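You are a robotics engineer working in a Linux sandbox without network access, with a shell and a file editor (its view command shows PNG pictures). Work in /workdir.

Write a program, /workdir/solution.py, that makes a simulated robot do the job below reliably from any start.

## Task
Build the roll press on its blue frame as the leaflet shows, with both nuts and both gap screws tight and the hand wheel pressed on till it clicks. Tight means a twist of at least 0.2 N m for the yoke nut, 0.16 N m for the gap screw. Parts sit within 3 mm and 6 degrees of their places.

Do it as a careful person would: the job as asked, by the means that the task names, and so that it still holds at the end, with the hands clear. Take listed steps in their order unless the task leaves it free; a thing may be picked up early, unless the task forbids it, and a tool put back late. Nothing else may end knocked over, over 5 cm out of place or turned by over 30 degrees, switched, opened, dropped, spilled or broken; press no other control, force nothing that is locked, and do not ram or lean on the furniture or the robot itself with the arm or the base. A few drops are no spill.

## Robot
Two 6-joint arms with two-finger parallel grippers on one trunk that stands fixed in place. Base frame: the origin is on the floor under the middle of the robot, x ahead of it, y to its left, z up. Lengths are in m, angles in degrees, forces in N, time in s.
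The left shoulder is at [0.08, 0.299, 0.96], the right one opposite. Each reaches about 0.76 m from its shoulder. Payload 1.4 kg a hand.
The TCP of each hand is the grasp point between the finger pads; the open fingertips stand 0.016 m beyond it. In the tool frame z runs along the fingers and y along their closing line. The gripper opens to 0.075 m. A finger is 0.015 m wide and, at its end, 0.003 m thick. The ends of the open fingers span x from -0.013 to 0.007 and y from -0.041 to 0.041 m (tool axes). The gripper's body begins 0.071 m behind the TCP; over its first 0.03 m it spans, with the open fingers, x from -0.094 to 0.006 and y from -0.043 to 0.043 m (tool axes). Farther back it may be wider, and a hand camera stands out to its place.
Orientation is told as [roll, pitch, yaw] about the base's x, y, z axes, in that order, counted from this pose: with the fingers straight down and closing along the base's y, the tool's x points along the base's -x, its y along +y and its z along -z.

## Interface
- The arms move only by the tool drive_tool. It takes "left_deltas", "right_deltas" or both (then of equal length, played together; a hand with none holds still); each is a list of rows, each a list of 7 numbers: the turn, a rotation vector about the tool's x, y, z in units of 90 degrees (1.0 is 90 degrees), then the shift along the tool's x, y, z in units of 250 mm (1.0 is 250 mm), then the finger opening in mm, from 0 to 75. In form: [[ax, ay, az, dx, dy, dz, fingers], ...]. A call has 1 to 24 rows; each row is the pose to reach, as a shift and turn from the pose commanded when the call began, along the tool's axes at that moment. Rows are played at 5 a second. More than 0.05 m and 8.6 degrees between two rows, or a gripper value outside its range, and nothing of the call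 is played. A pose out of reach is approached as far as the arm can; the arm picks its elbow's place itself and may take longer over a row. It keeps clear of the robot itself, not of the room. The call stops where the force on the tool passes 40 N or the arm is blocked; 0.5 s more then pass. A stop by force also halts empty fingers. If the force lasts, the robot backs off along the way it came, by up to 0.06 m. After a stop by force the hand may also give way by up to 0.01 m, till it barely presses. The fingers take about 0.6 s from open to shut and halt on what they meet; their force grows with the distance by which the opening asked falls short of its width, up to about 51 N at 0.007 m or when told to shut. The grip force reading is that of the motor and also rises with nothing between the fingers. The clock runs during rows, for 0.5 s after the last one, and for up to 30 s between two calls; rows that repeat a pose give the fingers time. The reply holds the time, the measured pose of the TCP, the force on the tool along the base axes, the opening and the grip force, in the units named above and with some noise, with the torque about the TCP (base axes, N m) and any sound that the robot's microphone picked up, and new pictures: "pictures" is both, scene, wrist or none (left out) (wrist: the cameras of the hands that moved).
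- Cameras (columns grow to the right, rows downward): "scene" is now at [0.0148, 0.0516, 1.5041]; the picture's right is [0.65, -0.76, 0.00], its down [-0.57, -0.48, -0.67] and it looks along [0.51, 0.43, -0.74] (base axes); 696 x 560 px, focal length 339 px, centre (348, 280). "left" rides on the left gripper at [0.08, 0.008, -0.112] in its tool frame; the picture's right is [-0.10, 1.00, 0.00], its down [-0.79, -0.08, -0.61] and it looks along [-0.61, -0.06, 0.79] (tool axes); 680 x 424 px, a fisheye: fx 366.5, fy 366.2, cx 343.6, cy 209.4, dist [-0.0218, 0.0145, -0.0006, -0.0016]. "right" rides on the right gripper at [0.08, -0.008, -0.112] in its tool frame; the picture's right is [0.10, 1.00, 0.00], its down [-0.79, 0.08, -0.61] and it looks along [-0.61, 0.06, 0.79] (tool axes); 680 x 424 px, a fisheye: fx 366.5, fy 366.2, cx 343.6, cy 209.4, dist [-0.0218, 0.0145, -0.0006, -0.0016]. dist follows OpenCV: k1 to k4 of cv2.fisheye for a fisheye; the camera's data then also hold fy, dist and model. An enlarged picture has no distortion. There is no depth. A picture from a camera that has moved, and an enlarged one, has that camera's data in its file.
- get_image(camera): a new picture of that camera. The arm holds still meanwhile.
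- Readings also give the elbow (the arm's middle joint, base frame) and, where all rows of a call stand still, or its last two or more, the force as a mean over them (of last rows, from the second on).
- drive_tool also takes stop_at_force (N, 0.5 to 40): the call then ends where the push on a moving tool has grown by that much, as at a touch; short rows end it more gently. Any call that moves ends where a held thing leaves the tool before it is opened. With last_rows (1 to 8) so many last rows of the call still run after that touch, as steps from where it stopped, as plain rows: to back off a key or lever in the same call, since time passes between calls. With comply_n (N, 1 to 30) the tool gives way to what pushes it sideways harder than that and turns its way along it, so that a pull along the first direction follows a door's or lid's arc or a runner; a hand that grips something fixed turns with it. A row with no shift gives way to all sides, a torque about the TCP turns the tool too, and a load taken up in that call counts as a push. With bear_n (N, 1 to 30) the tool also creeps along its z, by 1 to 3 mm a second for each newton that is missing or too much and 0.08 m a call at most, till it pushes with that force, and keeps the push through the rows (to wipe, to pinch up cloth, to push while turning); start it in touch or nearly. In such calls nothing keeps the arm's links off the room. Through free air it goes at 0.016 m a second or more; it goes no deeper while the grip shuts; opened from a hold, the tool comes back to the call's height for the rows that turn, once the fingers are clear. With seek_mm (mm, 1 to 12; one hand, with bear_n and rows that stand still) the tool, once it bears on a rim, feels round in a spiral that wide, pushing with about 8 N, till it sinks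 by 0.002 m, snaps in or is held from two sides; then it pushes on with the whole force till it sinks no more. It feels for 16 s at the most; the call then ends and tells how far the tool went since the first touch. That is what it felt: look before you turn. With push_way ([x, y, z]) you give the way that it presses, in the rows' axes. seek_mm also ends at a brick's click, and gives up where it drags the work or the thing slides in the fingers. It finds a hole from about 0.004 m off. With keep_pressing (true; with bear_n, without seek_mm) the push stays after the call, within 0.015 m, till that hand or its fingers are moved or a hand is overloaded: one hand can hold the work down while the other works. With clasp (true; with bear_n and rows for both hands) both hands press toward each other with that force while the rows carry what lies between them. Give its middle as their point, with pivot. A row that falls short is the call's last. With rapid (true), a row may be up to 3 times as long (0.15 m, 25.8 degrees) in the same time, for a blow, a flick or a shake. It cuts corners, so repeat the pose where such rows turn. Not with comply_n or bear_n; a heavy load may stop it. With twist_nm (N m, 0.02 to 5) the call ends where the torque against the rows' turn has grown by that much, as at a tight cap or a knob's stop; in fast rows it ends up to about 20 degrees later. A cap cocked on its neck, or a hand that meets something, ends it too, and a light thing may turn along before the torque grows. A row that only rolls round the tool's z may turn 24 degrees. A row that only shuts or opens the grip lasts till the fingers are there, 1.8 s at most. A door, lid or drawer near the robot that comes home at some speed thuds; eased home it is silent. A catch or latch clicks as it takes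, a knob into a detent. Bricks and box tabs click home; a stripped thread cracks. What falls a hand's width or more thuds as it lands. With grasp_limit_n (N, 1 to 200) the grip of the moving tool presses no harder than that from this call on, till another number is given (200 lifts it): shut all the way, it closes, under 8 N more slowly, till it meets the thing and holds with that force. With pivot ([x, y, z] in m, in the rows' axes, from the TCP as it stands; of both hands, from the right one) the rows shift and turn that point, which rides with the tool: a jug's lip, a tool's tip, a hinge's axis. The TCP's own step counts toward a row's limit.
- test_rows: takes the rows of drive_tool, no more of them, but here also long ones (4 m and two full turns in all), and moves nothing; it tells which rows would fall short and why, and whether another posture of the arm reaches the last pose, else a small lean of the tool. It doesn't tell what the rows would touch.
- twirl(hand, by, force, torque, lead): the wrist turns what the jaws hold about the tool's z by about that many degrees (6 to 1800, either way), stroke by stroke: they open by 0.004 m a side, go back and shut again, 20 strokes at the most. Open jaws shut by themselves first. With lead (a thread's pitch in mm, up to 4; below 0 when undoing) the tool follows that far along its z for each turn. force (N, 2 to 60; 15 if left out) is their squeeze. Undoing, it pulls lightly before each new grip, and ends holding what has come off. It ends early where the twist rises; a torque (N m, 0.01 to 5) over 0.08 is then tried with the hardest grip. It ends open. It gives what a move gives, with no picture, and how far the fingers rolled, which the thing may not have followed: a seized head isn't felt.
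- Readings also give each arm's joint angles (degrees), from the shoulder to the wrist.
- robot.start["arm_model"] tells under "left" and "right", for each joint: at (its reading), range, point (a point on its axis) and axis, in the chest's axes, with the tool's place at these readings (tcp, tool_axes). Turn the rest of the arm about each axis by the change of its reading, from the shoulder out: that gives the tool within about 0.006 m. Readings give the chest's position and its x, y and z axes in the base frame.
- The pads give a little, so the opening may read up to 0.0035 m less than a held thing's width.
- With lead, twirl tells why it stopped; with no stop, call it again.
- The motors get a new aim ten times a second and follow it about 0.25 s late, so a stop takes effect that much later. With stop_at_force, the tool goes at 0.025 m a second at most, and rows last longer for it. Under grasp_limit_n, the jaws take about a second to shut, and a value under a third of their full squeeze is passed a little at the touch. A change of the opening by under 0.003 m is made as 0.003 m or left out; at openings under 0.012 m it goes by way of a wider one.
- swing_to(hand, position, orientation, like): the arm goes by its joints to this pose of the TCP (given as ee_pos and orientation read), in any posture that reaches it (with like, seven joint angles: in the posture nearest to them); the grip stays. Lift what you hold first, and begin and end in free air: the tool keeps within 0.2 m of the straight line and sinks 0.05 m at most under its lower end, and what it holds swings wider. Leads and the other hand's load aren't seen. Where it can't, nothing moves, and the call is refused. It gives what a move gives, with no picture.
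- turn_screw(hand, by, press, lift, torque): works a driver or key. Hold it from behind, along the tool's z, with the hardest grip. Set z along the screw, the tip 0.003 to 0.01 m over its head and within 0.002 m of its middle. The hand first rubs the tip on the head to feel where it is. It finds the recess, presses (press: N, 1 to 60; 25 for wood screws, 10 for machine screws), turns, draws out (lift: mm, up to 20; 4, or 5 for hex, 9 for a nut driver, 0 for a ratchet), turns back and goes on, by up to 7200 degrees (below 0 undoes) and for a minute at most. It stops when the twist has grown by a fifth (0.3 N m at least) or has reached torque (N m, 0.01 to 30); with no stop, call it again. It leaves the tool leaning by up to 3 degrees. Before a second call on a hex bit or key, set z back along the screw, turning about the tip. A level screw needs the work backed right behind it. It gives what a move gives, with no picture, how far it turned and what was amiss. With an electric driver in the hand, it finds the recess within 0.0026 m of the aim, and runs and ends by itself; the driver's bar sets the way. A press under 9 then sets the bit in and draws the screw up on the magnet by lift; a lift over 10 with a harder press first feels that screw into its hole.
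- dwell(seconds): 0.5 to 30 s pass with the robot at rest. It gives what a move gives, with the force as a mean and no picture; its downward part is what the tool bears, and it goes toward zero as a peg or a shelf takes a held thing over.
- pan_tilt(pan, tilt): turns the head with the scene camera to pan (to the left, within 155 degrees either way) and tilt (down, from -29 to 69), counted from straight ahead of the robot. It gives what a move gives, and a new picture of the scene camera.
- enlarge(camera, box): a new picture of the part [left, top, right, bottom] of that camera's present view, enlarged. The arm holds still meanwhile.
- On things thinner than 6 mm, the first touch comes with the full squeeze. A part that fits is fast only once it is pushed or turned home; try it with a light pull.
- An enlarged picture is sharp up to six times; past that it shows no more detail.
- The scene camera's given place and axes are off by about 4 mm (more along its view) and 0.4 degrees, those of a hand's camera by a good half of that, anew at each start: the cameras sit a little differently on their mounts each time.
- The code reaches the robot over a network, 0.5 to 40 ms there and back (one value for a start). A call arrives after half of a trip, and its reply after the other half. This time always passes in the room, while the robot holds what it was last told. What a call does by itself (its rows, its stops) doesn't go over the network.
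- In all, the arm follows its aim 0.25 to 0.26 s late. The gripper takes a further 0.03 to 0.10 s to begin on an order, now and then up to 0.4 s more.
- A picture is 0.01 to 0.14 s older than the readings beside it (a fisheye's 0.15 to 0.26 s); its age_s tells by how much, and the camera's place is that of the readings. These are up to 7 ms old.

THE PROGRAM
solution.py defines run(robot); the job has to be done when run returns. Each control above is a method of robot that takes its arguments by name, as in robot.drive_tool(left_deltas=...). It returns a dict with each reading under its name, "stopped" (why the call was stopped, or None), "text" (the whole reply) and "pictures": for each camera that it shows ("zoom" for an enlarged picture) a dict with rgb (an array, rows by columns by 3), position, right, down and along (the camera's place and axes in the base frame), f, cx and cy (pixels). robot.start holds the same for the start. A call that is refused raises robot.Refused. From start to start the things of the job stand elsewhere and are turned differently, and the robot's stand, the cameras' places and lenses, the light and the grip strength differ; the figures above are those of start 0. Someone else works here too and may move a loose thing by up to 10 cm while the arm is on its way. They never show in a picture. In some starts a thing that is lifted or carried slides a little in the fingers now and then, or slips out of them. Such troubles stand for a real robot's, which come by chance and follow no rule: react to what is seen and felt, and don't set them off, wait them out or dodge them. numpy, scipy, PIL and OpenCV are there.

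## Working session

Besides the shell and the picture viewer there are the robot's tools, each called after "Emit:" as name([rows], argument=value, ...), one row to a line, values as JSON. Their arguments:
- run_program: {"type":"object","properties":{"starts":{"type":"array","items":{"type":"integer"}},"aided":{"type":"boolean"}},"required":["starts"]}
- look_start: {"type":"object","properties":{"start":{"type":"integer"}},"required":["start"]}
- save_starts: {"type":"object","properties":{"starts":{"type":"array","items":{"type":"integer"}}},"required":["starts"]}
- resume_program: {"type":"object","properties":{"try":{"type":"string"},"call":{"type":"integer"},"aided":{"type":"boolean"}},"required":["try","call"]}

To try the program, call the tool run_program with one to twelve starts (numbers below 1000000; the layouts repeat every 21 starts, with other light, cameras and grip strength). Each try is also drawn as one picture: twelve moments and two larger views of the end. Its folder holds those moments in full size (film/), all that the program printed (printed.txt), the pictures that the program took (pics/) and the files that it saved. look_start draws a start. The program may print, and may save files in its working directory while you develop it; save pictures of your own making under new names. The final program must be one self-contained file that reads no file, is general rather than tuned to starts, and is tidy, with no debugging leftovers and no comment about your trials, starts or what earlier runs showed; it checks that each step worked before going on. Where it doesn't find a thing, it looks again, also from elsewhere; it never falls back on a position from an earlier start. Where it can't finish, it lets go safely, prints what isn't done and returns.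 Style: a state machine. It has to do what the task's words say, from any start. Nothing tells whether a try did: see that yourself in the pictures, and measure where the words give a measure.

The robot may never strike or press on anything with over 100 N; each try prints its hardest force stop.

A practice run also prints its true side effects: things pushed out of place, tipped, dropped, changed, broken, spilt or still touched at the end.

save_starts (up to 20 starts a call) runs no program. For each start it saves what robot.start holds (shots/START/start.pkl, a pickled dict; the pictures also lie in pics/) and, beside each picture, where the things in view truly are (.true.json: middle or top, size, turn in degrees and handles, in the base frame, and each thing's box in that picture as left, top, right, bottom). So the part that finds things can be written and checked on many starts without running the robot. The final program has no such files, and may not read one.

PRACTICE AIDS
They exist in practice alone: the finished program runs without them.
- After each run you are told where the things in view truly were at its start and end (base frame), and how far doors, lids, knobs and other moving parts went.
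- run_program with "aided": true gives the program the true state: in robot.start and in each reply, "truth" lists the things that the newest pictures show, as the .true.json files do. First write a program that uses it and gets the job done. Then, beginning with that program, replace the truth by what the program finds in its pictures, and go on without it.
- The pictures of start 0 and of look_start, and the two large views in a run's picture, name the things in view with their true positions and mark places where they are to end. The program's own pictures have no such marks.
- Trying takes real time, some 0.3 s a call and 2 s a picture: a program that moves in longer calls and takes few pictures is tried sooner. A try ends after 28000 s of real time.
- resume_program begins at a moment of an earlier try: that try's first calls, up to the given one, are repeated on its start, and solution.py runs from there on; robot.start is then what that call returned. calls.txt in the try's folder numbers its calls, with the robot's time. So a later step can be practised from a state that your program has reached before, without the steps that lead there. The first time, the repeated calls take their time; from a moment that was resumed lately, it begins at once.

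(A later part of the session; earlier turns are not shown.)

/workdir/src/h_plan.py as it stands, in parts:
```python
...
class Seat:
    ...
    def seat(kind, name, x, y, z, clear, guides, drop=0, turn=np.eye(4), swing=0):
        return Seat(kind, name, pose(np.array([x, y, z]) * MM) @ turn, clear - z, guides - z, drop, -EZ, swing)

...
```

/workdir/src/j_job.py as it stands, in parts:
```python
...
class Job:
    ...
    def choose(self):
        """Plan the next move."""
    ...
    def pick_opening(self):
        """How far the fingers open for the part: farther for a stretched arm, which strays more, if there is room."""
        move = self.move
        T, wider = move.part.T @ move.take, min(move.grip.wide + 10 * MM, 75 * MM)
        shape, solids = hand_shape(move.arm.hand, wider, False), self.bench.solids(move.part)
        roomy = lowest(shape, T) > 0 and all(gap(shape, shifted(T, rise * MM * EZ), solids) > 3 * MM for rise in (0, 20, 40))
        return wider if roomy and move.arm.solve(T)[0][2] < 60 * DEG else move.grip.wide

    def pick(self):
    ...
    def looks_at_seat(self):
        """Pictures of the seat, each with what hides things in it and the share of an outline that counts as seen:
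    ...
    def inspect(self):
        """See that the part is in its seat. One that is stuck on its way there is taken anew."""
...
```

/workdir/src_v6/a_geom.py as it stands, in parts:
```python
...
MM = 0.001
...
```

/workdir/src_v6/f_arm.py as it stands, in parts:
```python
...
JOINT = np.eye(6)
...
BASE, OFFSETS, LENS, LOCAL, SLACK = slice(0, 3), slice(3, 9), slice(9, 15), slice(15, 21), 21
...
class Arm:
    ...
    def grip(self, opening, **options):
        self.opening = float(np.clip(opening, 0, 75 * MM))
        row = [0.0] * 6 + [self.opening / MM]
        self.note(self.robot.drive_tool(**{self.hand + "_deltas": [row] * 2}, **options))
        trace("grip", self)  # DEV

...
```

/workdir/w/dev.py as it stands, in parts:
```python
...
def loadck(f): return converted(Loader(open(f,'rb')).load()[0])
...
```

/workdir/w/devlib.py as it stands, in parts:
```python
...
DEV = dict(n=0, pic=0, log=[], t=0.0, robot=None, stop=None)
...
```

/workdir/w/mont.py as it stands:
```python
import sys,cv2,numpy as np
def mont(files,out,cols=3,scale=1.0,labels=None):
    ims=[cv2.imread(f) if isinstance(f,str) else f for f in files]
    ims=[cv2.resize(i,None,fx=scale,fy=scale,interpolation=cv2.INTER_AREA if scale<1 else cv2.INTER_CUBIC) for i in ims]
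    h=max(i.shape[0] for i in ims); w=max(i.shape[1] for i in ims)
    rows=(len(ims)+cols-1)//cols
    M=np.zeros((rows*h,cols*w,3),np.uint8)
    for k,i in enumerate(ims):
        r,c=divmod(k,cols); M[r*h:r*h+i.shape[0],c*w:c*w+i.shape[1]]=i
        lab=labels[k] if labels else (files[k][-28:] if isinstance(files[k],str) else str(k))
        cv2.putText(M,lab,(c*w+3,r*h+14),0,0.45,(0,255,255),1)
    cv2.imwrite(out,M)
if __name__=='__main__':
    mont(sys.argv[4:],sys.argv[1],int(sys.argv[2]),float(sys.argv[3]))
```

```bash
cd /workdir && cat w/devlib.py; cat w/dev.py; diff -r src_v6 src | head -400
```

```text
# ---------------------------------------------------------------- development only
import glob, io, os, pickle, time, traceback
UNITS = np.array([MM] * 3 + [DEG] * 3)
np.set_printoptions(precision=2, suppress=True, linewidth=200)
DEV = dict(n=0, pic=0, log=[], t=0.0, robot=None, stop=None)
def note(*a):
    with open("notes.txt", "a") as f:
        print(f"[{DEV['n']} {DEV['t']:.0f}s]", *[round(float(x), 3) if isinstance(x, (float, np.floating)) else x for x in a], file=f)
def trace(tag, arm, **k):
    DEV["log"].append(dict(tag=tag, n=DEV["n"], hand=arm.hand, q=arm.q.copy(), angles=arm.angles(), state=arm.state.copy(), wrench=np.r_[arm.force, arm.torque], weight=arm.weight, width=arm.width, **k))
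    if tag == "settled": note("  settled", k["tries"], round(k["size"], 2), k["miss"] / UNITS)
    if tag == "locate": note("  locate", round(k["share"], 2), k["step"] / UNITS, "chi", round(k["chi"], 1))
def replay(shape, T, info, view, blockers, search, fit):
    if DEV.get("kept") == (DEV["n"], id(shape)): return
    DEV["kept"] = (DEV["n"], id(shape))
    name = [k.name for k in KINDS if k.shape is shape] + ["frame" if shape in (FRAME, YOKED, PRESS) else "other"]
    v = view.at(view.T); v.rgb = cv2.imencode(".jpg", view.rgb, [cv2.IMWRITE_JPEG_QUALITY, 96, cv2.IMWRITE_JPEG_SAMPLING_FACTOR, cv2.IMWRITE_JPEG_SAMPLING_FACTOR_444])[1]; v.cache = {}
    with open(f"k{DEV['n']:04d}_{name[0].replace(' ', '')}.pkl", "wb") as f: Saver(f).dump((shape, T, info, v, blockers, search, fit))
def _names():
    d = {id(v): ("g", k) for k, v in globals().items() if isinstance(v, (type, Shape)) and getattr(v, "__module__", __name__) == __name__}
    for i, k in enumerate(KINDS):
        d[id(k)] = ("K", i); d[id(k.shape)] = ("S", i)
        d.update({id(g): ("G", (i, j)) for j, g in enumerate(k.grips)})
    d[id(DEV["robot"])] = ("r", 0); d.pop(id(None), None)
    return d
class Old: pass
VERBOSE = False
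OLD_KINDS = {"lower half": HALF, "upper half": HALF, "double": DOUBLE, "lower roll": LOWER_ROLL, "upper roll": UPPER_ROLL, "yoke": YOKE, "nut": NUT, "screw": SCREW, "table": TABLE, "wheel": WHEEL}
OLD_SHAPES = {k: v.shape for k, v in OLD_KINDS.items()}
OLD_STANDS = {"lower roll": RACK, "upper roll": RACK, "screw": SCREW_BLOCK, "wheel": CRADLE}
def converted(job):
    """An old checkpoint at a choose state, in the new classes."""
    if job.bench is not None and not hasattr(job.bench, "fixtures"): job.bench.fixtures = [(LEAFLET, pose((0.22, 0, 0))), (CHEST, job.bench.base)]
    if job.bench is not None and not hasattr(job.bench, "empty_stands"):
        job.bench.empty_stands = [(s, T) for s, T in job.bench.stands if not any(p.stand and norm((p.T - T)[:2, 3]) < 0.06 for p in job.bench.parts)]
    fresh = {s.name: s for s in press_seats()}
    for s in job.seats:
        if s.name in fresh: s.__dict__.update(fresh[s.name].__dict__)
    if not job.seats or not isinstance(job.seats[0].kind, str): return job
    seats = press_seats(); done = len(seats) - len(job.seats)
    bench = Bench(job.bench.base); bench.stands = job.bench.stands
    bench.top += [T[:2, 3] for _, T in bench.stands] + [np.array([-0.2, -0.1]), np.array([-0.2, 0.1])] * (done > 0)
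    bench.press += [(s.kind.shape, s.T) for s in seats[:done]]
    for p in job.bench.parts:
        over = turned(np.eye(4), HALF.shape.middle, np.pi * EY) if p.kind == "upper half" else np.eye(4)
        bench.add(Part(OLD_KINDS[p.kind], p.T @ over, OLD_STANDS.get(p.kind)))
    job.bench, job.seats, job.hands = bench, seats[done:], job.arms
    job.height = job.winding = None
    for a in job.arms: a.load = None
    return job
class Saver(pickle.Pickler):
    def persistent_id(s, o):
        if not hasattr(s, "names"): s.names = _names()
        if isinstance(o, dict) and "pictures" in o and "text" in o: return ("v", {k: v for k, v in o.items() if k != "pictures"})
        if isinstance(o, Shape) and hasattr(o, "key"): return ("h", o.key)
        return s.names.get(id(o))
class Loader(pickle.Unpickler):
    def persistent_load(s, p):
        return {"g": lambda k: globals().get(k, Old), "s": OLD_SHAPES.get, "t": OLD_STANDS.get, "K": lambda i: KINDS[i], "S": lambda i: KINDS[i].shape, "G": lambda k: KINDS[k[0]].grips[k[1]], "r": lambda k: DEV["robot"], "v": lambda k: k, "h": lambda k: gripper_shape(*k)}[p[0]](p[1])
_gripper_shape = gripper_shape
def gripper_shape(*k):
    s = _gripper_shape(*k); s.key = k; return s
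class Counting:
    def __init__(s, robot): s.r = robot; s.start = robot.start; s.Refused = robot.Refused
    def __getattr__(s, name):
        def call(**k):
            r = getattr(s.r, name)(**k); DEV["n"] += 1; DEV["t"] = r.get("t", DEV["t"])
            for cam, p in r.get("pictures", {}).items():
                if name in ("enlarge", "get_image"): DEV["last"] = (DEV["n"], cam)
            if r.get("stopped"): note("STOPPED", name, r["stopped"])
            if r.get("truth"): DEV["truth"] = r["truth"]
            if r.get("heard"): note("HEARD", r["heard"])
            for line in r["text"].splitlines():
                if "short" in line.lower(): note("SHORT", line[:160])
            return r
        return call
def checkpoint(job, state):
    name = state.__name__
    note("==", name, job.seats[0].name if job.seats else "")
    if job.wide is not None: job.wide.cache = {}
    wide = job.wide.rgb if job.wide is not None else None
    if job.wide is not None: job.wide.rgb = None
    pics = [(a, a.lens.rgb) for a in job.hands]
    for a in job.hands: a.lens.rgb = None; a.lens.cache = {}
    with open(f"c{DEV['n']:04d}_{name}.ck", "wb") as f: Saver(f).dump((job, name, DEV["n"]))
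    if job.wide is not None: job.wide.rgb = wide
    for a, rgb in pics: a.lens.rgb = rgb
    pickle.dump(DEV["log"], open("log.pkl", "wb"))
    if STOP and STOP(job, name): raise SystemExit
def develop(robot):
    DEV["robot"] = Counting(robot)
    try:
        if RESUME and robot.start["t"] > 0:
            job, name, DEV["n"] = Loader(open(RESUME, "rb")).load()
            job = converted(job)
            fresh = Job(type("R", (), dict(start=pickle.load(open("/workdir/shots/1/start.pkl", "rb")))))
            for k, v in fresh.__dict__.items(): job.__dict__.setdefault(k, v)
            for a in job.arms:
                for k, v in fresh.hands[0].__dict__.items(): a.__dict__.setdefault(k, np.copy(v) if isinstance(v, np.ndarray) else v)
            if EXPERIMENT: EXPERIMENT(job)
            else: job.run(getattr(job, RESUME_STATE or name))
        else:
            job = Job(DEV["robot"]); job.run(job.begin)
    except SystemExit: pass
    except Exception:
        note(traceback.format_exc()); print(traceback.format_exc()[-600:])
    pickle.dump(DEV["log"], open("log.pkl", "wb"))
    return True
RESUME = RESUME_STATE = STOP = EXPERIMENT = None
def snap(job, arm=None, at=None, r=0.05, tag=""):
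    """Save close pictures of a spot from the scene camera and the hand camera."""
    at = job.move.seat.at(job.move.seat.entry)[:3, 3] if at is None else np.asarray(at, float)
    job.wide.rgb = np.zeros((560, 696, 3), np.uint8) if job.wide.rgb is None else job.wide.rgb
    v = enlarged(job.robot, job.wide, around(at, r, (-r, r)))
    if v is not None: cv2.imwrite(f"s{DEV['n']:04d}_scene{tag}.jpg", v.rgb[:, :, ::-1])
    if arm is not None:
        v = arm.look(around(at, 0.6 * r, (-0.6 * r, 0.6 * r)), 70); cv2.imwrite(f"s{DEV['n']:04d}_hand{tag}.jpg", v.rgb[::-1, ::-1, ::-1])
def brief(r):
    return " | ".join(l for l in r["text"].splitlines() if not l.startswith(("left_", "right_", "t:", "chest", "head ")))[:500]

def offset(job):
    T, seat = job.move.arm.held(), job.move.seat
    return pose_step(seat.T, T @ inv(seat.kind.own_turn(seat.T[:3, :3].T @ T[:3, :3]))) / UNITS
def keep_views(views):
    out = []
    for view in views:
        if view is not None:
            v = view.at(view.T); v.rgb = cv2.imencode(".jpg", view.rgb, [cv2.IMWRITE_JPEG_QUALITY, 96, cv2.IMWRITE_JPEG_SAMPLING_FACTOR, cv2.IMWRITE_JPEG_SAMPLING_FACTOR_444])[1]; v.cache = {}; out.append(v)
    with open(f"v{DEV['n']:04d}.pkl", "wb") as f: Saver(f).dump(out)
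def true_off(arm):
    if not DEV.get("aided"): return ""
    DEV["truth"] = []; arm.robot.get_image(camera="scene")
    things = DEV["truth"].get("things", []) if isinstance(DEV["truth"], dict) else DEV["truth"]
    return [(np.round((np.array(x["centre"]) - (0.636 if x["centre"][0] > 0.59 else 0.544, 0.0097, 0.7937)) / MM, 1).tolist(), x["yaw"], x["tilt"]) for x in things if x["name"] == "feed table" and abs(x["centre"][1]) < 0.05 and x["centre"][2] > 0.785]
import glob,os,pickle,json,sys
for _f in sorted(glob.glob('/workdir/src/*.py'))+['/workdir/w/devlib.py']: exec(compile(open(_f).read(),_f,'exec'))
def note(*a): print(*[round(float(x), 3) if isinstance(x, (float, np.floating)) else x for x in a])
def replay(*a): pass
np.set_printoptions(precision=2,suppress=True,linewidth=170)
sys.path.insert(0,'/workdir/w')
from mont import mont
def loadpic(f):
    f=f[:-4] if f.endswith('.png') else f
    p=pickle.load(open(f+'.pkl','rb')) if os.path.exists(f+'.pkl') else json.load(open(f+'.json'))
    p['rgb']=cv2.imread(f+'.png')[:,:,::-1].copy(); return p
def loadkept(f):
    a=list(Loader(open(f,'rb')).load()); a[3].rgb=cv2.imdecode(a[3].rgb,1); return a
def loadck(f): return converted(Loader(open(f,'rb')).load()[0])
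def draw(view,items,flip=False,scale=1,crop=None,pad=25):
    im=cv2.resize(view.rgb[:,:,::-1],None,fx=scale,fy=scale,interpolation=cv2.INTER_CUBIC).copy(); allu=[]
    for sh,T in items:
        P,_,_,col,cont,_=sh.outline(apply(inv(T),view.T[:3,3]))
        u=(view.project(apply(T,P))+.5)*scale-.5; allu.append(u)
        for q,c in zip(u,cont):
            if np.abs(q).max()<5000: cv2.circle(im,(int(q[0]*16),int(q[1]*16)),10,(0,255,0) if c else (255,0,255),-1,cv2.LINE_AA,4)
    if crop:
        u=allu[-1]; a=np.maximum(u.min(0)-pad,0).astype(int); b=(u.max(0)+pad).astype(int); im=im[a[1]:b[1],a[0]:b[0]]
    return im[::-1,::-1].copy() if flip else im
def drawres(v,shape,T,bl,scale=2,reach=5,flip=True):
    im=cv2.resize((255*(v.rgb/255)**.75).astype(np.uint8)[:,:,::-1],None,fx=scale,fy=scale,interpolation=cv2.INTER_CUBIC).copy()
    P,uv,nr,col,con,idx=seen_edges(shape,T,v,bl); off,w=nearest_edges(v,uv,nr,col,con,reach)
    for u,n,o,k,c in zip((uv+.5)*scale-.5,nr,off,w,con):
        a=tuple((u*16).astype(int)); b=tuple(((u+n*o*scale*4)*16).astype(int))
        if k>.05: cv2.line(im,a,b,(0,0,255),1,cv2.LINE_AA,4)
        cv2.circle(im,a,20,((0,255,0) if c else (255,0,255)) if k>.05 else (255,255,0),-1,cv2.LINE_AA,4)
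    return im[::-1,::-1].copy() if flip else im
diff -r src_v6/c_models.py src/c_models.py
143a144,149
> def disc_shape(radius, high):
>     s = Shape(3.0)
>     s.rod((0, 0, 0), EZ, high, radius, "green", edges=False)
>     return s.done()
> 
> 
149c155
< SCREW_BLOCK = block_shape(((-19, 19), (-19, 19), (0, 26)))
---
> SCREW_BLOCK = disc_shape(27, 26)  # one end of it, however it is turned
194c200
<         s.prism(polygon(4, 16, (83, -124)), y - 12, y + 12, "black", edges=False, axes=(0, 2, 1))
---
>         s.prism(np.array([(99, -124), (83, -108), (67, -124), (83, -140), (108, -147)]), y - 12, y + 12, "black", edges=False, axes=(0, 2, 1))
diff -r src_v6/e_parts.py src/e_parts.py
101c101
<     behind the yoke."""
---
>     behind the yoke; those on a near corner reach the farthest."""
108c108,109
<     return pinches(0, 54, (0, 0, 20), rails) + corner + ends + foot + edge
---
>     near = [Grip((-17, 0, 35), 0, tilt, 54, 1.8, (2, 11)) for tilt in range(52, 63)]
>     return pinches(0, 54, (0, 0, 20), rails) + corner + ends + foot + edge + near
diff -r src_v6/g_find.py src/g_find.py
25a26,29
>     def printed(self, blockers):
>         """Whether what looks like a part is on the leaflet."""
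>         return gap(self.kind.shape, self.T, [(shape, T) for shape, T, _ in blockers if shape is LEAFLET]) < -15 * MM
> 
32c36
<          YOKE: Look("yellow", (0, 62, 6), 44, 5), SCREW: Look("red", (0, 0, 46), 28, 10), TABLE: Look("white", (0, 0, 27), 44, 10),
---
>          YOKE: Look("yellow", (0, 62, 6), 44, 5), SCREW: Look("red", (0, 0, 46), 28, 10), TABLE: Look("white", (0, 0, 27), 44, 10, 0.45),
182c186
<                 if part and not any(other.merit > part.merit and part.overlaps(other) for other in found):
---
>                 if part and not part.printed(blockers) and not any(other.merit > part.merit and part.overlaps(other) for other in found):
diff -r src_v6/h_plan.py src/h_plan.py
93,95c93,96
< def posture_cost(arm, tools, steps):
<     """For many tool poses: the cost of standing in each, and after each of the steps; inf where out of reach."""
<     room = np.min([arm.solve(step @ tools)[1] for step in steps], 0)
---
> def posture_cost(arm, tools, steps, ample):
>     """For many tool poses: the cost of standing in each, and after each of the steps; inf where out of reach.
>     With `ample` room to the joints' limits, more is of no use."""
>     room = np.min([arm.solve(step @ tools)[1] for step in steps], 0) / ample
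97c98
<     cost = 2 * (1 - ramp(room, 0, 15 * DEG)) ** 2 + 8 * (1 - ramp(room, 0, 5.4 * DEG)) + 2 * tools[..., 2, 1] ** 2
---
>     cost = 2 * (1 - ramp(room, 0, 1)) ** 2 + 8 * (1 - ramp(room, 0, 0.36)) + 2 * tools[..., 2, 1] ** 2
115c116
<     def __init__(self, arms, kind, T, steps, solids, holds):
---
>     def __init__(self, arms, kind, T, steps, solids, holds, ample=15 * DEG):
122c123
<             costs[fit] = posture_cost(arm, tools[fit], steps)
---
>             costs[fit] = posture_cost(arm, tools[fit], steps, ample)
165c166
<         super().__init__(arms, seat.kind, seat.T, steps, solids, holds)
---
>         super().__init__(arms, seat.kind, seat.T, steps, solids, holds, (26 if seat.kind is SCREW else 15) * DEG)
diff -r src_v6/j_job.py src/j_job.py
55a56
>         self.glimpsed = False  # a part is faintly seen in its seat: that counts once it is found nowhere else
246a248,249
>         if self.glimpsed and len(parts) < sum(other.kind is seat.kind for other in self.seats):
>             return self.complete
281a285,292
>     def pick_opening(self):
>         """How far the fingers open for the part: farther for a stretched arm, which strays more, if there is room."""
>         move = self.move
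>         T, wider = move.part.T @ move.take, min(move.grip.wide + 10 * MM, 75 * MM)
>         shape, solids = hand_shape(move.arm.hand, wider, False), self.bench.solids(move.part)
>         roomy = lowest(shape, T) > 0 and all(gap(shape, shifted(T, rise * MM * EZ), solids) > 3 * MM for rise in (0, 20, 40))
>         return wider if roomy and move.arm.solve(T)[0][2] < 60 * DEG else move.grip.wide
> 
286c297
<         arm.opening = move.grip.wide
---
>         arm.opening = self.pick_opening()
294c305,306
<         arm.go(part.T @ move.take)
---
>         arm.settle(above, above[:3, 3], tolerance(25 * MM, 2.5 * MM, 5 * DEG, above[:3, 1]), 1, 2)
>         arm.go(part.T @ move.take, (12 - 8 * arm.stretch()) * MM)
299,300c311,312
<         T = part.T @ move.take
<         if arm.settle(T, T[:3, 3], tolerance(1.5 * MM, 1.5 * MM, 2 * DEG, EZ), 10) > 1.6:
---
>         T, weights = part.T @ move.take, tolerance(1.5 * MM, 1.5 * MM, 2 * DEG, EZ)
>         if all(arm.settle(T, T[:3, 3], weights / slack, tries) > 1.6 for slack, tries in ((1, 6), (1.6, 4))):
306a319
>         self.glimpsed = False
481c494
<             depth = seat.entry - self.rise()
---
>             depth, aside = seat.entry - self.rise(), norm((arm.held() - seat.T)[:2, 3])
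484c497
<             return depth > (3 if seat.kind is WHEEL else 1.3) * MM
---
>             return depth > (3 * MM if seat.kind is WHEEL else max(1.3 * MM, aside - 0.3 * MM))
651,653c664,667
<         for turn in (25, -25):
<             T = vantage(arm, middle, self.bench.solids(), turn, 5, 0.3)
<             if T is not None:
---
>         places = [(arm, vantage(arm, middle, self.bench.solids(), turn, 5, 0.3)) for arm in self.arms for turn in range(-50, 51, 25)]
>         places = [(self.shown(arm, T), arm, T) for arm, T in places if T is not None]
>         for shown, arm, T in sorted(places, key=lambda place: -place[0])[:3]:
>             if shown:
656a671,676
>     def shown(self, arm, T):
>         """The area in pixels that the seated part would span in a picture taken with the tool at T."""
>         seat, blockers = self.move.seat, self.blockers() + [(hand_shape(arm.hand, arm.width, False), T, 1.5 * MM)]
>         uv = seen_edges(seat.kind.shape, seat.T, arm.lens.at(T @ arm.eye()), blockers)[1]
>         return cv2.contourArea(cv2.convexHull(np.float32(uv))) if len(uv) > 20 else 0
> 
661a682,683
>             if fit and fit.share > 0.25 and seat.rise(fit.T) < SEATED and seat.kind not in (*THREADED, WHEEL):
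>                 self.glimpsed = True
682c704
<         self.troubles, self.failed = [], []
---
>         self.troubles, self.failed, self.glimpsed = [], [], False
```

```bash
cd /workdir && export OMP_NUM_THREADS=1 && cat > w/lint.py <<'E'
import ast,builtins,re,sys,symtable
src=open('/workdir/solution.py').read()
tree=ast.parse(src)
top=symtable.symtable(src,'s','exec')
g={s.get_name() for s in top.get_symbols() if s.is_assigned() or s.is_imported() or s.is_namespace()}
def walk(t):
    for s in t.get_symbols():
        if s.is_global() and s.is_referenced() and s.get_name() not in g and not hasattr(builtins,s.get_name()): print('UNDEFINED',t.get_name(),s.get_name())
        if t.get_type()=='function' and s.is_local() and not s.is_referenced() and s.get_name() not in('_','self','.0') and not any(s.get_name() in [x.get_name() for x in c.get_symbols()] for c in t.get_children()): print('unused local',t.get_name(),s.get_name())
    for c in t.get_children(): walk(c)
walk(top)
loads={n.id for n in ast.walk(tree) if isinstance(n,ast.Name) and isinstance(n.ctx,ast.Load)}
attrs={n.attr for n in ast.walk(tree) if isinstance(n,ast.Attribute) and isinstance(n.ctx,ast.Load)}
print('unused globals',sorted(g-loads))
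print('unused methods',[f.name for c in tree.body if isinstance(c,ast.ClassDef) for f in c.body if isinstance(f,ast.FunctionDef) and f.name not in attrs and not f.name.startswith('__')])
print('unused attrs',{n.attr for n in ast.walk(tree) if isinstance(n,ast.Attribute) and isinstance(n.ctx,ast.Store)}-attrs)
L=src.splitlines(); print(len(L),'lines; longer than 130:',sum(len(l)>130 for l in L),'140:',sum(len(l)>140 for l in L),'120:',sum(len(l)>120 for l in L))
E
python3 w/build.py final && python3 w/lint.py; python3 -c "import black" ; python3 -c "import autopep8"; python3 -c "import yapf"; cat src/a_geom.py src/e_arm.py src/f_arm.py
```

```text
unused local finger_outlines opening
unused local gripper_shape h
unused local gripper_shape i
unused local gripper_shape z
unused local edge_strength contour
unused local pixel_slopes normal
unused local pixel_slopes uv
unused local best_slide blockers
unused local genexpr i
unused local __init__ lobes
unused local __init__ grip
unused local pinches bearing
unused local pinches width
unused local pinches middle
unused local pinches step
unused local pinches options
unused local bearing_grips spots
unused local yoke_grips tilts
unused local reaching T
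unused local reaching point
unused local slopes at
unused local identify patch
unused local identify usual
unused local detect colour
unused local detect height
unused local around point
unused local around heights
unused local pair kind
unused local pair name
unused local pair x
unused local pair z
unused local pair guides
unused local pair drop
unused local pair turn
unused local solids without
unused local free_spots hull
unused local posture_cost arm
unused local spare_spots arms
unused local spare_spots holds
unused local spare_spots solids
unused local best_move failed
unused local __init__ solids
unused local __init__ shape
unused local arc rise
unused local best_winding arms
unused local best_winding solids
unused local best_winding usual
unused local paced arm
unused local paced marks
unused local fit_in_guides view
unused local fit_in_guides blockers
unused local fit_in_guides info
unused local take_stock close_up
unused local survey size
unused local sight_press kinds
unused local glide shift
unused globals ['blend', 'heading', 'run', 'wrap']
unused methods []
unused attrs set()
2723 lines; longer than 130: 23 140: 6 120: 72
from functools import lru_cache

import cv2
import numpy as np
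from scipy.spatial import cKDTree
from scipy.spatial.transform import Rotation

MM = 0.001
DEG = np.pi / 180
EX, EY, EZ = np.eye(3)


# ---------------------------------------------------------------- poses

def unit(v):
    v = np.asarray(v, float)
    return v / np.maximum(np.linalg.norm(v, axis=-1, keepdims=True), 1e-12)


def norm(v):
    return float(np.linalg.norm(v))


def rot(v):
    return cv2.Rodrigues(np.array(v, float))[0]


def rotvec(R):
    return Rotation.from_matrix(R).as_rotvec()


def pose(p=(0, 0, 0), R=None):
    T = np.eye(4)
    T[:3, 3] = p
    if R is not None:
        T[:3, :3] = R
    return T


def inv(T):
    return pose(-T[:3, :3].T @ T[:3, 3], T[:3, :3].T)


def apply(T, P):
    return np.asarray(P, float) @ T[:3, :3].T + T[:3, 3]


def step_pose(T, d):
    """T moved by the shift d[:3] and the turn d[3:], both in its own axes."""
    return T @ pose(d[:3], rot(d[3:]))


def pose_step(A, B):
    """The step that takes A to B."""
    D = inv(A) @ B
    return np.r_[D[:3, 3], rotvec(D[:3, :3])]


def blend(A, B, s):
    return step_pose(A, s * pose_step(A, B))


def shifted(T, v):
    return pose(v) @ T


def turned(T, point, turn):
    """T turned by the rotation vector `turn` about a line through `point`."""
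    return pose(point, rot(turn)) @ pose(-np.asarray(point)) @ T


def heading(T):
    return float(np.arctan2(T[1, 0] - T[0, 1], T[0, 0] + T[1, 1]))


def wrap(a, period=2 * np.pi):
    return (a + period / 2) % period - period / 2


def skew(v):
    return np.array([[0, -v[2], v[1]], [v[2], 0, -v[0]], [-v[1], v[0], 0.0]])


def carried_over(T, doubt):
    """A pose's covariance, given in some axes, in the axes of T as seen from those."""
    R = T[:3, :3].T
    A = np.block([[R, -R @ skew(T[:3, 3])], [np.zeros((3, 3)), R]])
    return A @ doubt @ A.T
# ---------------------------------------------------------------- arm geometry

SIDE = {"left": 1, "right": -1}
JOINT_RANGE = np.array([[-148, 173], [-88, 118], [2, 175], [-88, 88], [2, 178], [-118, 118]]) * DEG
UPPER_ARM, FOREARM, FOREARM_BEND = 0.264, float(np.hypot(0.245, 0.06)), float(np.arctan2(0.06, 0.245))
TOOL_LEVEL = np.array([[0, 0, 1.0], [0, 1, 0], [-1, 0, 0]])
TOOL_DOWN = np.diag([-1.0, 1, -1])


def shoulder(hand):
    return np.array([0.06, 0.3 * SIDE[hand], 0.96])


def links(hand, q):
    """The frames of the six joints and of the tool, and the joints' axes."""
    s = SIDE[hand]
    chain = [(shoulder(hand), -s * EZ, q[0]), ((0.02, 0, 0), EY, q[1]), ((0, 0, 0.264), EY, q[2] - np.pi / 2),
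             ((0.245, 0, 0.06), EY, q[3]), ((0.074, 0, 0), s * EZ, q[4] - np.pi / 2), ((0, 0, 0), -s * EX, q[5])]
    T, frames, axes = np.eye(4), [], []
    for p, axis, angle in chain:
        T = T @ pose(p, rot(axis * angle))
        frames.append(T)
        axes.append(T[:3, :3] @ axis)
    return frames + [T @ pose((0.1663, 0, -0.044), TOOL_LEVEL)], np.array(axes)


def forward(hand, q):
    return links(hand, q)[0][-1]


def jacobian(hand, q):
    frames, axes = links(hand, q)
    arms = frames[-1][:3, 3] - np.array([f[:3, 3] for f in frames[:-1]])
    return np.hstack([np.cross(axes, arms), axes]).T


def inverse(hand, T):
    """The joint angles for a tool pose or for many, and the distance from shoulder to wrist that each takes."""
    s = SIDE[hand]
    x, y, z = np.moveaxis(T[..., :3, :] @ (-0.044, 0, -0.1663, 1) - shoulder(hand), -1, 0)
    swing = np.arctan2(y, x)
    M = np.moveaxis(T[..., :3, :3] @ TOOL_LEVEL.T, (-2, -1), (0, 1))
    ahead, aside = M[0] * np.cos(swing) + M[1] * np.sin(swing), M[1] * np.cos(swing) - M[0] * np.sin(swing)
    pitch = np.arctan2(-M[2, 0], ahead[0])
    u, v = np.hypot(x, y) - 0.02 - 0.074 * np.cos(pitch), z + 0.074 * np.sin(pitch)
    span = np.hypot(u, v)
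    inner = np.arccos(np.clip((UPPER_ARM ** 2 + FOREARM ** 2 - span ** 2) / (2 * UPPER_ARM * FOREARM), -1, 1))
    lift = np.arctan2(u, v) - np.arccos(np.clip((UPPER_ARM ** 2 + span ** 2 - FOREARM ** 2) / (2 * UPPER_ARM * span), -1, 1))
    elbow = np.pi - inner + FOREARM_BEND
    q = [-s * swing, lift, elbow, pitch - lift - elbow + np.pi / 2,
         np.pi / 2 + s * np.arcsin(np.clip(aside[0], -1, 1)), -s * np.arctan2(-aside[2], aside[1])]
    return np.stack(q, -1), span


def tool_axes(tilt, bearing):
    """Fingers leaning by `tilt` from straight down toward the direction `bearing`, closing level."""
    return rot(bearing * EZ) @ rot(-tilt * EY) @ TOOL_DOWN


def read_pose(reply, hand):
    R = Rotation.from_euler("xyz", reply[hand + "_orientation"], degrees=True).as_matrix()
    return pose(reply[hand + "_ee_pos"], R @ TOOL_DOWN)


def told_orientation(T):
    return Rotation.from_matrix(T[:3, :3] @ TOOL_DOWN).as_euler("xyz", degrees=True).tolist()


def read_joints(reply, hand):
    """The motor angles, sharpened by the finer readings of the tool's and the elbow's place."""
    told = np.delete(reply[hand + "_joint angles"], 2) * DEG
    T, q = read_pose(reply, hand), told.copy()
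    for _ in range(2):
        frames, axes = links(hand, q)
        elbow = np.zeros((3, 6))
        for j in range(2):
            elbow[:, j] = np.cross(axes[j], frames[2][:3, 3] - frames[j][:3, 3])
        J = jacobian(hand, q)
        A = np.vstack([J[:3] / (0.07 * MM), J[3:] / (0.04 * DEG), elbow / (0.4 * MM), np.eye(6) / (0.04 * DEG)])
        b = np.r_[(T[:3, 3] - frames[-1][:3, 3]) / (0.07 * MM), rotvec(T[:3, :3] @ frames[-1][:3, :3].T) / (0.04 * DEG),
                  (reply[hand + "_elbow"] - frames[2][:3, 3]) / (0.4 * MM), (told - q) / (0.04 * DEG)]
        q = q + np.linalg.lstsq(A, b, rcond=None)[0]
    return q
# ---------------------------------------------------------------- moving an arm

class Trouble(Exception):
    """A step did not work."""


FRICTION = np.array([0.42, 0.34, 0.1, 0.85, 0.88, 0.9]) * DEG  # how far each joint trails its aim, unloaded
FRICTION_RISE = np.array([0.12, 0.117, 0.155, 0.33, 0.33, 0.33]) * DEG  # and how much farther for each N m
MASSES = [(1, (0, 0, 0.13), 1.47), (2, (0.12, 0, 0.054), 0.98), (3, (0.055, 0, 0), 0.47), (4, (0.03, 0, 0), 0.4),
          (5, (0.09, 0, -0.005), 0.75)]  # link, place on it, kg
STIFFNESS = np.array([80.0, 80, 80, 10, 10, 10])  # of the motors, N m per radian
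RIGIDITY = np.array([1500.0, 1500, 1500, 400, 200, 200])  # of the links, whose bending no reading shows
PLAY = 0.21 * DEG  # half of the first joint's backlash, which no reading shows either
SCATTER = np.array([0.2, 0.25, 0.2, 0.2, 0.15, 0.15]) * DEG  # of a joint's smallest moves
STRAIGHTEST = FOREARM_BEND + 10 * DEG
USUAL = np.array([0, 27, 94, 61, 90, 0]) * DEG
JOINT = np.eye(6)
ELBOW = np.array([0, -0.5, 1, -0.5, 0, 0])  # the joints' step that draws the hand in toward the shoulder

# What the pictures teach about an arm: where its base stands, the errors of its joint readings, the error
# of its camera's mount, a rest that changes with the posture, and where the first joint lies in its backlash.
BASE, OFFSETS, LENS, LOCAL, SLACK = slice(0, 3), slice(3, 9), slice(9, 15), slice(15, 21), 21
DOUBTS = np.r_[[8 * MM] * 3, np.array([1.5, 1.5, 1.5, 4, 3, 3]) * DEG, [2.5 * MM] * 3, [0.3 * DEG] * 3,
               [1.2 * MM] * 3, [0.2 * DEG] * 3, 0.15 * DEG]


class Load:
    """A part in a hand: its width between the fingers, and its pose as the hand camera sees it."""

    def __init__(self, kind, width, seen):
        self.kind, self.width, self.seen = kind, width, seen


class Arm:
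    """One arm in the press frame's coordinates. It aims past each joint's friction, and learns its own errors."""

    def __init__(self, robot, hand):
        self.robot, self.hand, self.base = robot, hand, np.eye(4)
        self.lens = View(robot.start["pictures"][hand])
        self.mount = inv(read_pose(robot.start, hand)) @ self.lens.told
        self.state, self.doubt = np.zeros(len(DOUBTS)), np.diag(DOUBTS ** 2)
        self.q, self.sag = read_joints(robot.start, hand), np.zeros(6)
        self.aim, self.aim_known = forward(hand, self.q), False
        self.opening, self.load, self.weight, self.centre = 75 * MM, None, 0.0, np.zeros(3)
        self.trims = np.zeros((2, 6))  # what the friction differs by, for rising and for falling angles
        self.bend = self.q[2]  # the angle that the elbow was last led to
        self.heard, self.trail = "", []  # the sounds so far, and the joint angles that it has lately passed through
        self.note(robot.start)

    # ---- where it is

    def stand(self, base):
        """Set where the robot stands. The readings are made to fit best in the usual posture, whatever the joints' errors."""
        self.base = base
        mix = np.eye(len(DOUBTS))
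        mix[BASE, OFFSETS] = -self.slopes(USUAL)[:3]
        self.doubt = mix @ np.diag(DOUBTS ** 2) @ mix.T
        self.sight_fingers()

    def sight_fingers(self):
        """Learn the error of the camera's mount from where the first picture shows the fingers."""
        fingers = finger_outlines(self.robot.start[self.hand + "_grip_width"])
        prior = np.linalg.inv(carried_over(inv(self.mount), self.doubt[LENS, LENS]))
        fit = search_pose(fingers, np.eye(4), prior, self.lens.at(self.mount), [], 7 * MM)
        note("fingers", self.hand, round(fit.share, 2), pose_step(np.eye(4), fit.T) / UNITS)  # DEV
        if fit.share > 0.65:
            self.state[LENS] = pose_step(self.mount, inv(fit.T) @ self.mount)
            self.doubt[LENS, LENS] = carried_over(self.mount, np.linalg.inv(fit.info) + np.linalg.inv(spread(0.3, 0.02)))

    def angles(self, state=None):
        return self.q + self.sag + (self.state if state is None else state)[SLACK] * JOINT[0]

    def tool(self, q=None, state=None):
        q, x = self.angles(state) if q is None else q, self.state if state is None else state
        return shifted(step_pose(self.base @ forward(self.hand, q + x[OFFSETS]), x[LOCAL]), x[BASE])

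    def eye(self, state=None):
        """The camera's pose in tool axes."""
        return step_pose(self.mount, (self.state if state is None else state)[LENS])

    def camera(self, state=None):
        return self.tool(state=state) @ self.eye(state)

    def solve(self, T):
        """The joint angles for a tool pose or for many, and how far they keep from their limits (below 0: out of reach)."""
        x = self.state
        q, span = inverse(self.hand, inv(self.base) @ step_pose(shifted(T, -x[BASE]), -x[LOCAL]))
        q = q - x[OFFSETS]
        room = np.minimum(q - JOINT_RANGE[:, 0], JOINT_RANGE[:, 1] - q).min(-1)
        return q, np.min([room, 0.75 * (q[..., 2] - STRAIGHTEST), 100 * (UPPER_ARM + FOREARM - 1 * MM - span)], 0)

    def reaching(self, T, point):
        """The joint angles for a tool pose that is leant outward about a point as far as the arm's reach requires."""
        q, room = self.solve(np.array([turned(T, point, -lean * DEG * self.across()) for lean in np.arange(0, 2.5, 0.1)]))
        return q[np.argmax(np.r_[room[:-1], 1] > 0)]

    def across(self):
        """The level direction at a right angle to the arm, to its left."""
        return self.slopes(self.q)[3:, 1]

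    def stretch(self):
        """From 0 for a well bent elbow to 1 for a nearly straight one."""
        return float(ramp(-self.q[2], -55 * DEG, -30 * DEG))

    def slopes(self, q, point=None):
        """How a point of the tool and the tool's axes move with the joints, in the frame's axes."""
        J = np.kron(np.eye(2), self.base[:3, :3]) @ jacobian(self.hand, q + self.state[OFFSETS])
        if point is not None:
            J[:3] -= skew(point - self.tool(q)[:3, 3]) @ J[3:]
        return J

    def effort(self, q, push=0.0):
        """The joints' torques for the load in the hand and for a push (force and torque) of the tool."""
        lift = self.weight * EZ
        return self.slopes(q).T @ (np.r_[lift, np.cross(self.tool(q)[:3, :3] @ self.centre, lift)] + push)

    def friction(self, q, push=0.0):
        frames, axes = links(self.hand, q + self.state[OFFSETS])
        torques = self.effort(q, push)
        for link, place, mass in MASSES:
            for j in range(link + 1):
                torques[j] += np.cross(apply(frames[link], place) - frames[j][:3, 3], 9.81 * mass * EZ) @ axes[j]
        return FRICTION + FRICTION_RISE * np.abs(torques) + (self.trims[0] - self.trims[1]) / 2

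    def note(self, reply, way=()):
        """Take in a reply; `way` lists the first joint's angles on the way there."""
        q = read_joints(reply, self.hand)
        turns = np.diff([self.q[0], *way, q[0]])
        keep = np.ones(len(DOUBTS))
        keep[LOCAL] = np.exp(-norm(q - self.q))
        self.state = self.state * keep
        for turn in turns:
            slack = self.state[SLACK]
            self.state[SLACK] = np.clip(slack - turn, min(slack, -PLAY), max(slack, PLAY))
        if np.abs(turns[-3:]).max() > 1.5 * DEG:
            self.state[SLACK] *= 0.3
        keep[SLACK] = np.exp(-(np.abs(turns).sum() / (0.8 * DEG)) ** 2)
        self.doubt = self.doubt * np.outer(keep, keep) + np.diag((1 - keep ** 2) * DOUBTS ** 2)
        self.q, self.sag, self.width = q, -self.effort(q) / RIGIDITY, reply[self.hand + "_grip_width"]
        self.force = self.base[:3, :3] @ reply.get(self.hand + "_mean force", reply[self.hand + "_ft_force"])
        self.torque = self.base[:3, :3] @ reply[self.hand + "_ft_torque"]
        self.stopped, self.moving = reply.get("stopped"), True
        self.trail = self.trail[-200:] + [q]
        self.heard += str(reply.get("heard", ""))
        if self.stopped:
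            self.aim, self.aim_known = forward(self.hand, q), False
        if self.load and (self.width < 3 * MM or "left the tool" in str(self.stopped)):
            self.unload()
            raise Trouble("a part slipped out of the fingers")
        if self.load and self.width < self.load.width - 6 * MM:
            self.load.width = self.width
            raise Trouble("a part turned in the fingers")

    # ---- what it holds

    def take(self, kind, hold):
        """The fingers have shut on a part, with the tool at `hold` in the part's axes."""
        self.load = Load(kind, self.width, inv(hold @ self.eye()))
        self.weight, self.centre = kind.weight, apply(inv(hold), kind.centre)

    def unload(self):
        self.load, self.weight = None, 0.0

    def hold(self):
        return inv(self.eye() @ self.load.seen)

    def held(self):
        return self.camera() @ self.load.seen

    # ---- moving

    def swing(self, q):
        """Go by the robot's own path."""
        T = forward(self.hand, q)
        reply = self.robot.swing_to(hand=self.hand, position=T[:3, 3].tolist(), orientation=told_orientation(T))
        self.aim, self.aim_known, self.bend = T, True, q[2]
        self.note(reply)

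    def anchor(self):
        """Where the motors' aim is in doubt, as after a stop, set it anew."""
        if not self.aim_known:
            self.swing(self.resting(self.angles()))

    def wait(self):
        before = self.tool()
        self.note(self.robot.dwell(seconds=0.5))
        self.moving = norm((self.tool() - before)[:3, 3]) > 1.5 * MM
        trace("wait", self, drift=pose_step(before, self.tool()))  # DEV

    def rest(self):
        for _ in range(6):
            if self.moving:
                self.wait()

    def send(self, aims, way=(), opening=None, **options):
        """Play aims for the motors, one a row; rows are added where they lie too far apart. The fingers move first."""
        last, rows = self.aim, [] if opening is None else [self.aim]
        self.opening = self.opening if opening is None else opening
        for q in aims:
            step = pose_step(last, forward(self.hand, q))
            n = int(max(np.linalg.norm(step.reshape(2, 3), axis=1) / (48 * MM, 8.4 * DEG))) + 1
            rows += [step_pose(last, step * (i + 1) / n) for i in range(n)]
            last = rows[-1]
        for chunk in np.array_split(range(len(rows)), (len(rows) + 23) // 24):
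            steps = [pose_step(self.aim, rows[i]) for i in chunk]
            deltas = [np.r_[step[3:] / (90 * DEG), step[:3] / 0.25, self.opening / MM].tolist() for step in steps]
            self.aim = rows[chunk[-1]]
            self.note(self.robot.drive_tool(**{self.hand + "_deltas": deltas}, **options), way)
            way = ()
            if self.stopped:
                break

    def resting(self, q):
        """The aim under which the joints stay at these angles. Friction bears part of a heavy load."""
        effort = self.effort(q)
        borne = 0.5 * ramp(self.weight, 4, 6) * np.sign(effort) * self.friction(q) * (0, 1, 1, 1, 0, 0)
        return self.aiming(q, 0) - borne

    def aiming(self, q, way, push=0.0):
        """The aim under which the joints, each moving its way, come to these angles."""
        return q + self.effort(q) / RIGIDITY + self.effort(q, push) / STIFFNESS + self.trims.mean(0) + way * self.friction(q, push)

    def leading(self, route, push=0.0):
        """For the steps of a route: which way each joint goes, the motors' angles, and the aims that bring them there."""
        steps = np.diff(route, axis=0)
        ways = np.sign(steps) * (np.abs(steps) > 0.01 * DEG) * (np.ptp(route, axis=0) > 0.04 * DEG)
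        for before, way in zip(ways, ways[1:]):
            way[way == 0] = before[way == 0]
        motors = route[1:] + np.where(ways[:, :1] == 0, -self.state[SLACK], ways[:, :1] * PLAY) * JOINT[0]
        return ways, motors, np.array([self.aiming(*row) for row in zip(motors, ways, np.broadcast_to(push, ways.shape))])

    def follow(self, route, push=0.0, free=True, **options):
        """Lead the joints through these angles, as near as the elbow allows, and leave them free of strain.
        A free move refines the trims. A stretched elbow slips easily; where it is to rest, it keeps its aim."""
        route = np.vstack([self.angles(), route])
        route[1:] += np.maximum(STRAIGHTEST - route[1:, 2:3], 0) * ELBOW
        self.bend = route[-1, 2] if np.ptp(route[:, 2]) > 0 else self.bend
        slip = self.stretch() * np.clip(route[-1, 2] - self.bend, -2 * DEG, 2 * DEG) * JOINT[2]
        ways, motors, aims = self.leading(route, push)
        if len(aims) > 1:
            aims = [aims[0] - route[1] + route[0], *aims, aims[-1]]
        trail = self.trail
        self.send([*aims, aims[-1], self.resting(motors[-1])] - slip, motors[:-1, 0], **options)
        if not self.stopped:
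            self.trail = trail + list(route[1:-1]) + [self.q]
        if free and not self.stopped and np.abs(self.angles() - route[-1]).max() > 2 * DEG:
            self.wait()
        trace("follow", self, route=route, ways=ways, push=push, trims=self.trims.copy())  # DEV
        if free and not self.stopped and np.abs(self.angles() - route[-1]).max() > (3.5 + 3 * self.stretch()) * DEG:
            self.aim_known = False
            self.anchor()
        elif free and not self.stopped:
            stuck = np.abs(self.angles() - route[0]) < 0.04 * DEG
            short = np.clip(motors[-1] - self.q - self.sag, -0.5 * DEG, 0.5 * DEG)
            change = (0.5 * short + 0.05 * DEG * stuck * ways[-1]) * (1 if len(ways) == 1 else 0.5) * (1 - 0.7 * self.stretch())
            self.trims = np.clip(self.trims + change * np.array([ways[-1] > 0, ways[-1] < 0]), -1.2 * DEG, 1.2 * DEG)

    def line(self, T, stride=12 * MM):
        """The joint angles along the straight way to a pose."""
        start = self.tool()
        step = pose_step(start, T)
        n = int(max(norm(step[:3]) / stride, norm(step[3:]) / (4 * DEG))) + 1
        return [self.solve(step_pose(start, step * (i + 1) / n))[0] for i in range(n)]

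    def go(self, T, stride=12 * MM, **options):
        self.follow(self.line(T, stride), **options)

    def miss(self, T, point):
        """The shift of a point that rides with the tool (given at the goal), and the turn, that are left to do."""
        D = T @ inv(self.tool())
        return np.r_[point - apply(inv(D), point), rotvec(D[:3, :3])]

    def settle(self, T, point, weights, tries, more=4):
        """Creep up on a pose until the weighted miss is under 1 (after so many tries, a little more will do),
        and tell the miss that is left. Each move scatters, so few joints take part."""
        for moves in range(tries + more + 1):
            error = weights @ self.miss(T, point)
            if norm(error) < (1 if moves < tries else 1.6) or moves == tries + more:
                trace("settled", self, miss=self.miss(T, point), size=norm(error), tries=moves)  # DEV
                return norm(error)
            q = self.angles()
            J, stretched = weights @ self.slopes(q, point), 0.7 * DEG * self.stretch() * JOINT[2]
            choices = []
            for code in range(1, 64):
                part = (code >> np.arange(6)) % 2 > 0
                step = np.zeros(6)
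                step[part] = np.linalg.lstsq(J[:, part], error, rcond=None)[0]
                scatter = (J[:, part] * (SCATTER + stretched + 0.1 * np.abs(step))[part]) ** 2
                choices.append((norm(error - J @ step) ** 2 + 0.15 * scatter.sum() + 0.03 * part.sum(), code, step))
            self.follow([q + min(choices)[2]])

    def grip(self, opening, **options):
        self.opening = float(np.clip(opening, 0, 75 * MM))
        row = [0.0] * 6 + [self.opening / MM]
        self.note(self.robot.drive_tool(**{self.hand + "_deltas": [row] * 2}, **options))
        trace("grip", self)  # DEV

    # ---- looking

    def picture(self, points, least):
        extent = self.lens.extent
        uv = np.zeros((1, 2)) if points is None else np.clip(self.lens.at(self.camera()).project(points), 0, extent)
        if points is None or np.ptp(uv[:, 0]) > 0.9 * extent[0]:
            return View(self.robot.get_image(camera=self.hand)["pictures"][self.hand], self.camera())
        half = np.clip(np.ptp(uv, axis=0).max(), least, extent[1] - 4) / 2
        middle = np.clip((uv.min(0) + uv.max(0)) / 2, half, extent - half)
        box = np.r_[middle - half, middle + half].astype(int).tolist()
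        return View(self.robot.enlarge(camera=self.hand, box=box)["pictures"]["zoom"], self.camera())

    def look(self, points=None, least=110):
        """A picture of the hand camera at rest: all of it, or enlarged to the part that holds the points."""
        self.rest()
        return self.picture(points, least)

    def locate(self, view, shape, T, doubt, blockers, search, least, guesses=()):
        """Fit a thing that stands near the pose T; a good fit also improves the arm's calibration.
        The thing's own doubt grows where it is found unlikely far from T."""
        def apparent(state):
            return view.T @ inv(self.camera(state)) @ T

        def slopes(state):
            at = apparent(state)
            return np.array([pose_step(at, apparent(state + 1e-6 * e)) for e in np.eye(len(state))]).T * 1e6

        H = slopes(self.state)
        prior = np.linalg.inv(H @ self.doubt @ H.T + doubt)
        fit = search_pose(shape, T, prior, view, blockers, search, guesses)
        if fit.share < least:
            return fit
        step = pose_step(T, fit.T)
        noise = doubt * max(1, step @ prior @ step / 15) ** 2 + np.linalg.inv(fit.info - prior + spread(100, 100)) + np.linalg.inv(spread(0.15, 0.03))
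        state = self.state
        for _ in range(3):
            H = slopes(state)
            surprise = np.linalg.solve(H @ self.doubt @ H.T + noise, pose_step(apparent(state), fit.T) + H @ (state - self.state))
            state = self.state + self.doubt @ H.T @ surprise
        trace("locate", self, share=fit.share, step=pose_step(T, fit.T), chi=surprise @ (H @ self.doubt @ H.T + noise) @ surprise)  # DEV
        self.doubt = self.doubt - self.doubt @ H.T @ np.linalg.solve(H @ self.doubt @ H.T + noise, H @ self.doubt)
        self.state = state
        fit.T = self.camera() @ inv(view.T) @ fit.T
        view.T = self.camera()
        return fitTraceback (most recent call last):
  File "<string>", line 1, in <module>
    import black
ModuleNotFoundError: No module named 'black'
Traceback (most recent call last):
  File "<string>", line 1, in <module>
    import autopep8
ModuleNotFoundError: No module named 'autopep8'
Traceback (most recent call last):
  File "<string>", line 1, in <module>
    import yapf
ModuleNotFoundError: No module named 'yapf'
```

```bash
cd /workdir && export OMP_NUM_THREADS=1 && cat w/ed.py && grep -n "heading(\|wrap(\|blend(" src/*.py && grep -n "troubles.append" src/*.py && cat > w/t122.py <<'E'
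exec(open('/workdir/w/dev.py').read())
os.makedirs('/tmp/mock',exist_ok=True); os.chdir('/tmp/mock')
st=pickle.load(open('/workdir/shots/3/start.pkl','rb'))
R=type('R',(),dict(start=st,Refused=KeyError)); DEV['robot']=R
def mock(job):
    job.glimpsed=False
    for arm in job.hands:
        def send(aims,way=(),opening=None,arm=arm,**o):
            arm.q=np.array(aims[-1]); arm.stopped=None
        arm.send=send; arm.wait=lambda:None; arm.anchor=lambda:None; arm.rest=lambda:None
        def follow(route,push=0.0,free=True,arm=arm,**o):
            arm.q=np.array(route[-1])-arm.sag-arm.state[SLACK]*JOINT[0]; arm.stopped=None
        arm.follow=follow
    job.sight_press=lambda *a: None
    job.close_up=lambda *a: None
t=time.time()
for ck in sorted(glob.glob('/workdir/runs/062_start256*/c*_pick.ck'))[:3]+sorted(glob.glob('/workdir/runs/062_start258*/c*_pick.ck')):
    job=loadck(ck); mock(job); arm=job.move.arm
    job.sight_part=lambda *a: 0.0
    arm.grip=lambda w,arm=arm,job=job: setattr(arm,'width',max(w,job.move.grip.width-0.5*MM))
    print(ck[-25:],job.move.seat.name,round(job.pick_opening()/MM),round(job.move.grip.wide/MM),job.pick().__name__, round(time.time()-t))
for ck in sorted(glob.glob('/workdir/runs/062_start256*/c*_inspect.ck'))[:3]+sorted(glob.glob('/workdir/runs/062_start252*/c*_inspect.ck'))[-2:]:
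    job=loadck(ck); mock(job)
    print(ck[-25:],job.move.seat.name,len(list(job.looks_at_seat())),job.inspect().__name__, round(time.time()-t))
    job.glimpsed=True; job.searched=True; print(job.choose().__name__)
E
timeout 170 python3 w/t122.py 2>&1 | grep -v settled | tail -40
```

```text
def sub(f,a,b,cnt=1):
    f='/workdir/src/'+f; s=open(f).read(); assert s.count(a)>=1,(f,a); open(f,'w').write(s.replace(a,b,cnt))
def between(f,a,b,new):
    f='/workdir/src/'+f; s=open(f).read(); i=s.index(a); j=s.index(b,i); open(f,'w').write(s[:i]+new+s[j:])
src/a_geom.py:59:def blend(A, B, s):
src/a_geom.py:72:def heading(T):
src/a_geom.py:76:def wrap(a, period=2 * np.pi):
src/j_job.py:155:        note("frame", frame[:3, 3], heading(frame) / DEG)  # DEV
src/j_job.py:65:                self.troubles.append(str(trouble))
src/j_job.py:300:            self.troubles.append(f"the {part.kind.name} does not stay in its place")
src/j_job.py:308:            self.troubles.append(f"the {part.kind.name} does not stay in its place")
src/j_job.py:690:                    self.troubles.append(HANGING)
src/j_job.py:694:        self.troubles.append(f"the {seat.name} is not in its place")
width 23.5 24.0
62_start258/c0485_pick.ck yoke 48 38 carry 1
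width 22.7 23.2
62_start258/c0549_pick.ck left yoke nut 37 37 carry 1
width 22.7 23.2
62_start258/c0670_pick.ck right yoke nut 37 37 carry 1
width 29.7 30.2
62_start258/c0791_pick.ck left gap screw 44 44 carry 2
width 29.7 30.2
62_start258/c0903_pick.ck right gap screw 44 44 carry 2
width 29.7 30.2
62_start258/c1010_pick.ck right gap screw 44 44 carry 2
width 29.7 30.2
62_start258/c1025_pick.ck right gap screw 44 44 carry 2
width 29.7 30.2
62_start258/c1041_pick.ck spare spot 44 44 carry 2
width 29.7 30.2
62_start258/c1063_pick.ck right gap screw 54 44 carry 2
width 29.7 30.2
62_start258/c1084_pick.ck spare spot 44 44 carry 2
width 29.7 30.2
62_start258/c1104_pick.ck right gap screw 44 44 carry 2
width 53.5 54.0
62_start258/c1305_pick.ck spare spot 75 68 carry 2
width 53.5 54.0
62_start258/c1326_pick.ck rear feed table 68 68 carry 2
width 53.5 54.0
62_start258/c1383_pick.ck front feed table 75 68 carry 2
width 60.3 60.8
62_start258/c1426_pick.ck hand wheel 75 75 carry 2
start256/c0080_inspect.ck left lower half bearing 5 survey 3
complete
start256/c0132_inspect.ck right lower half bearing 5 survey 3
complete
start256/c0242_inspect.ck right lower half bearing 5 survey 3
complete
start252/c0998_inspect.ck rear feed table 2 survey 4
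complete
start252/c1047_inspect.ck front feed table 5 survey 4
complete
```

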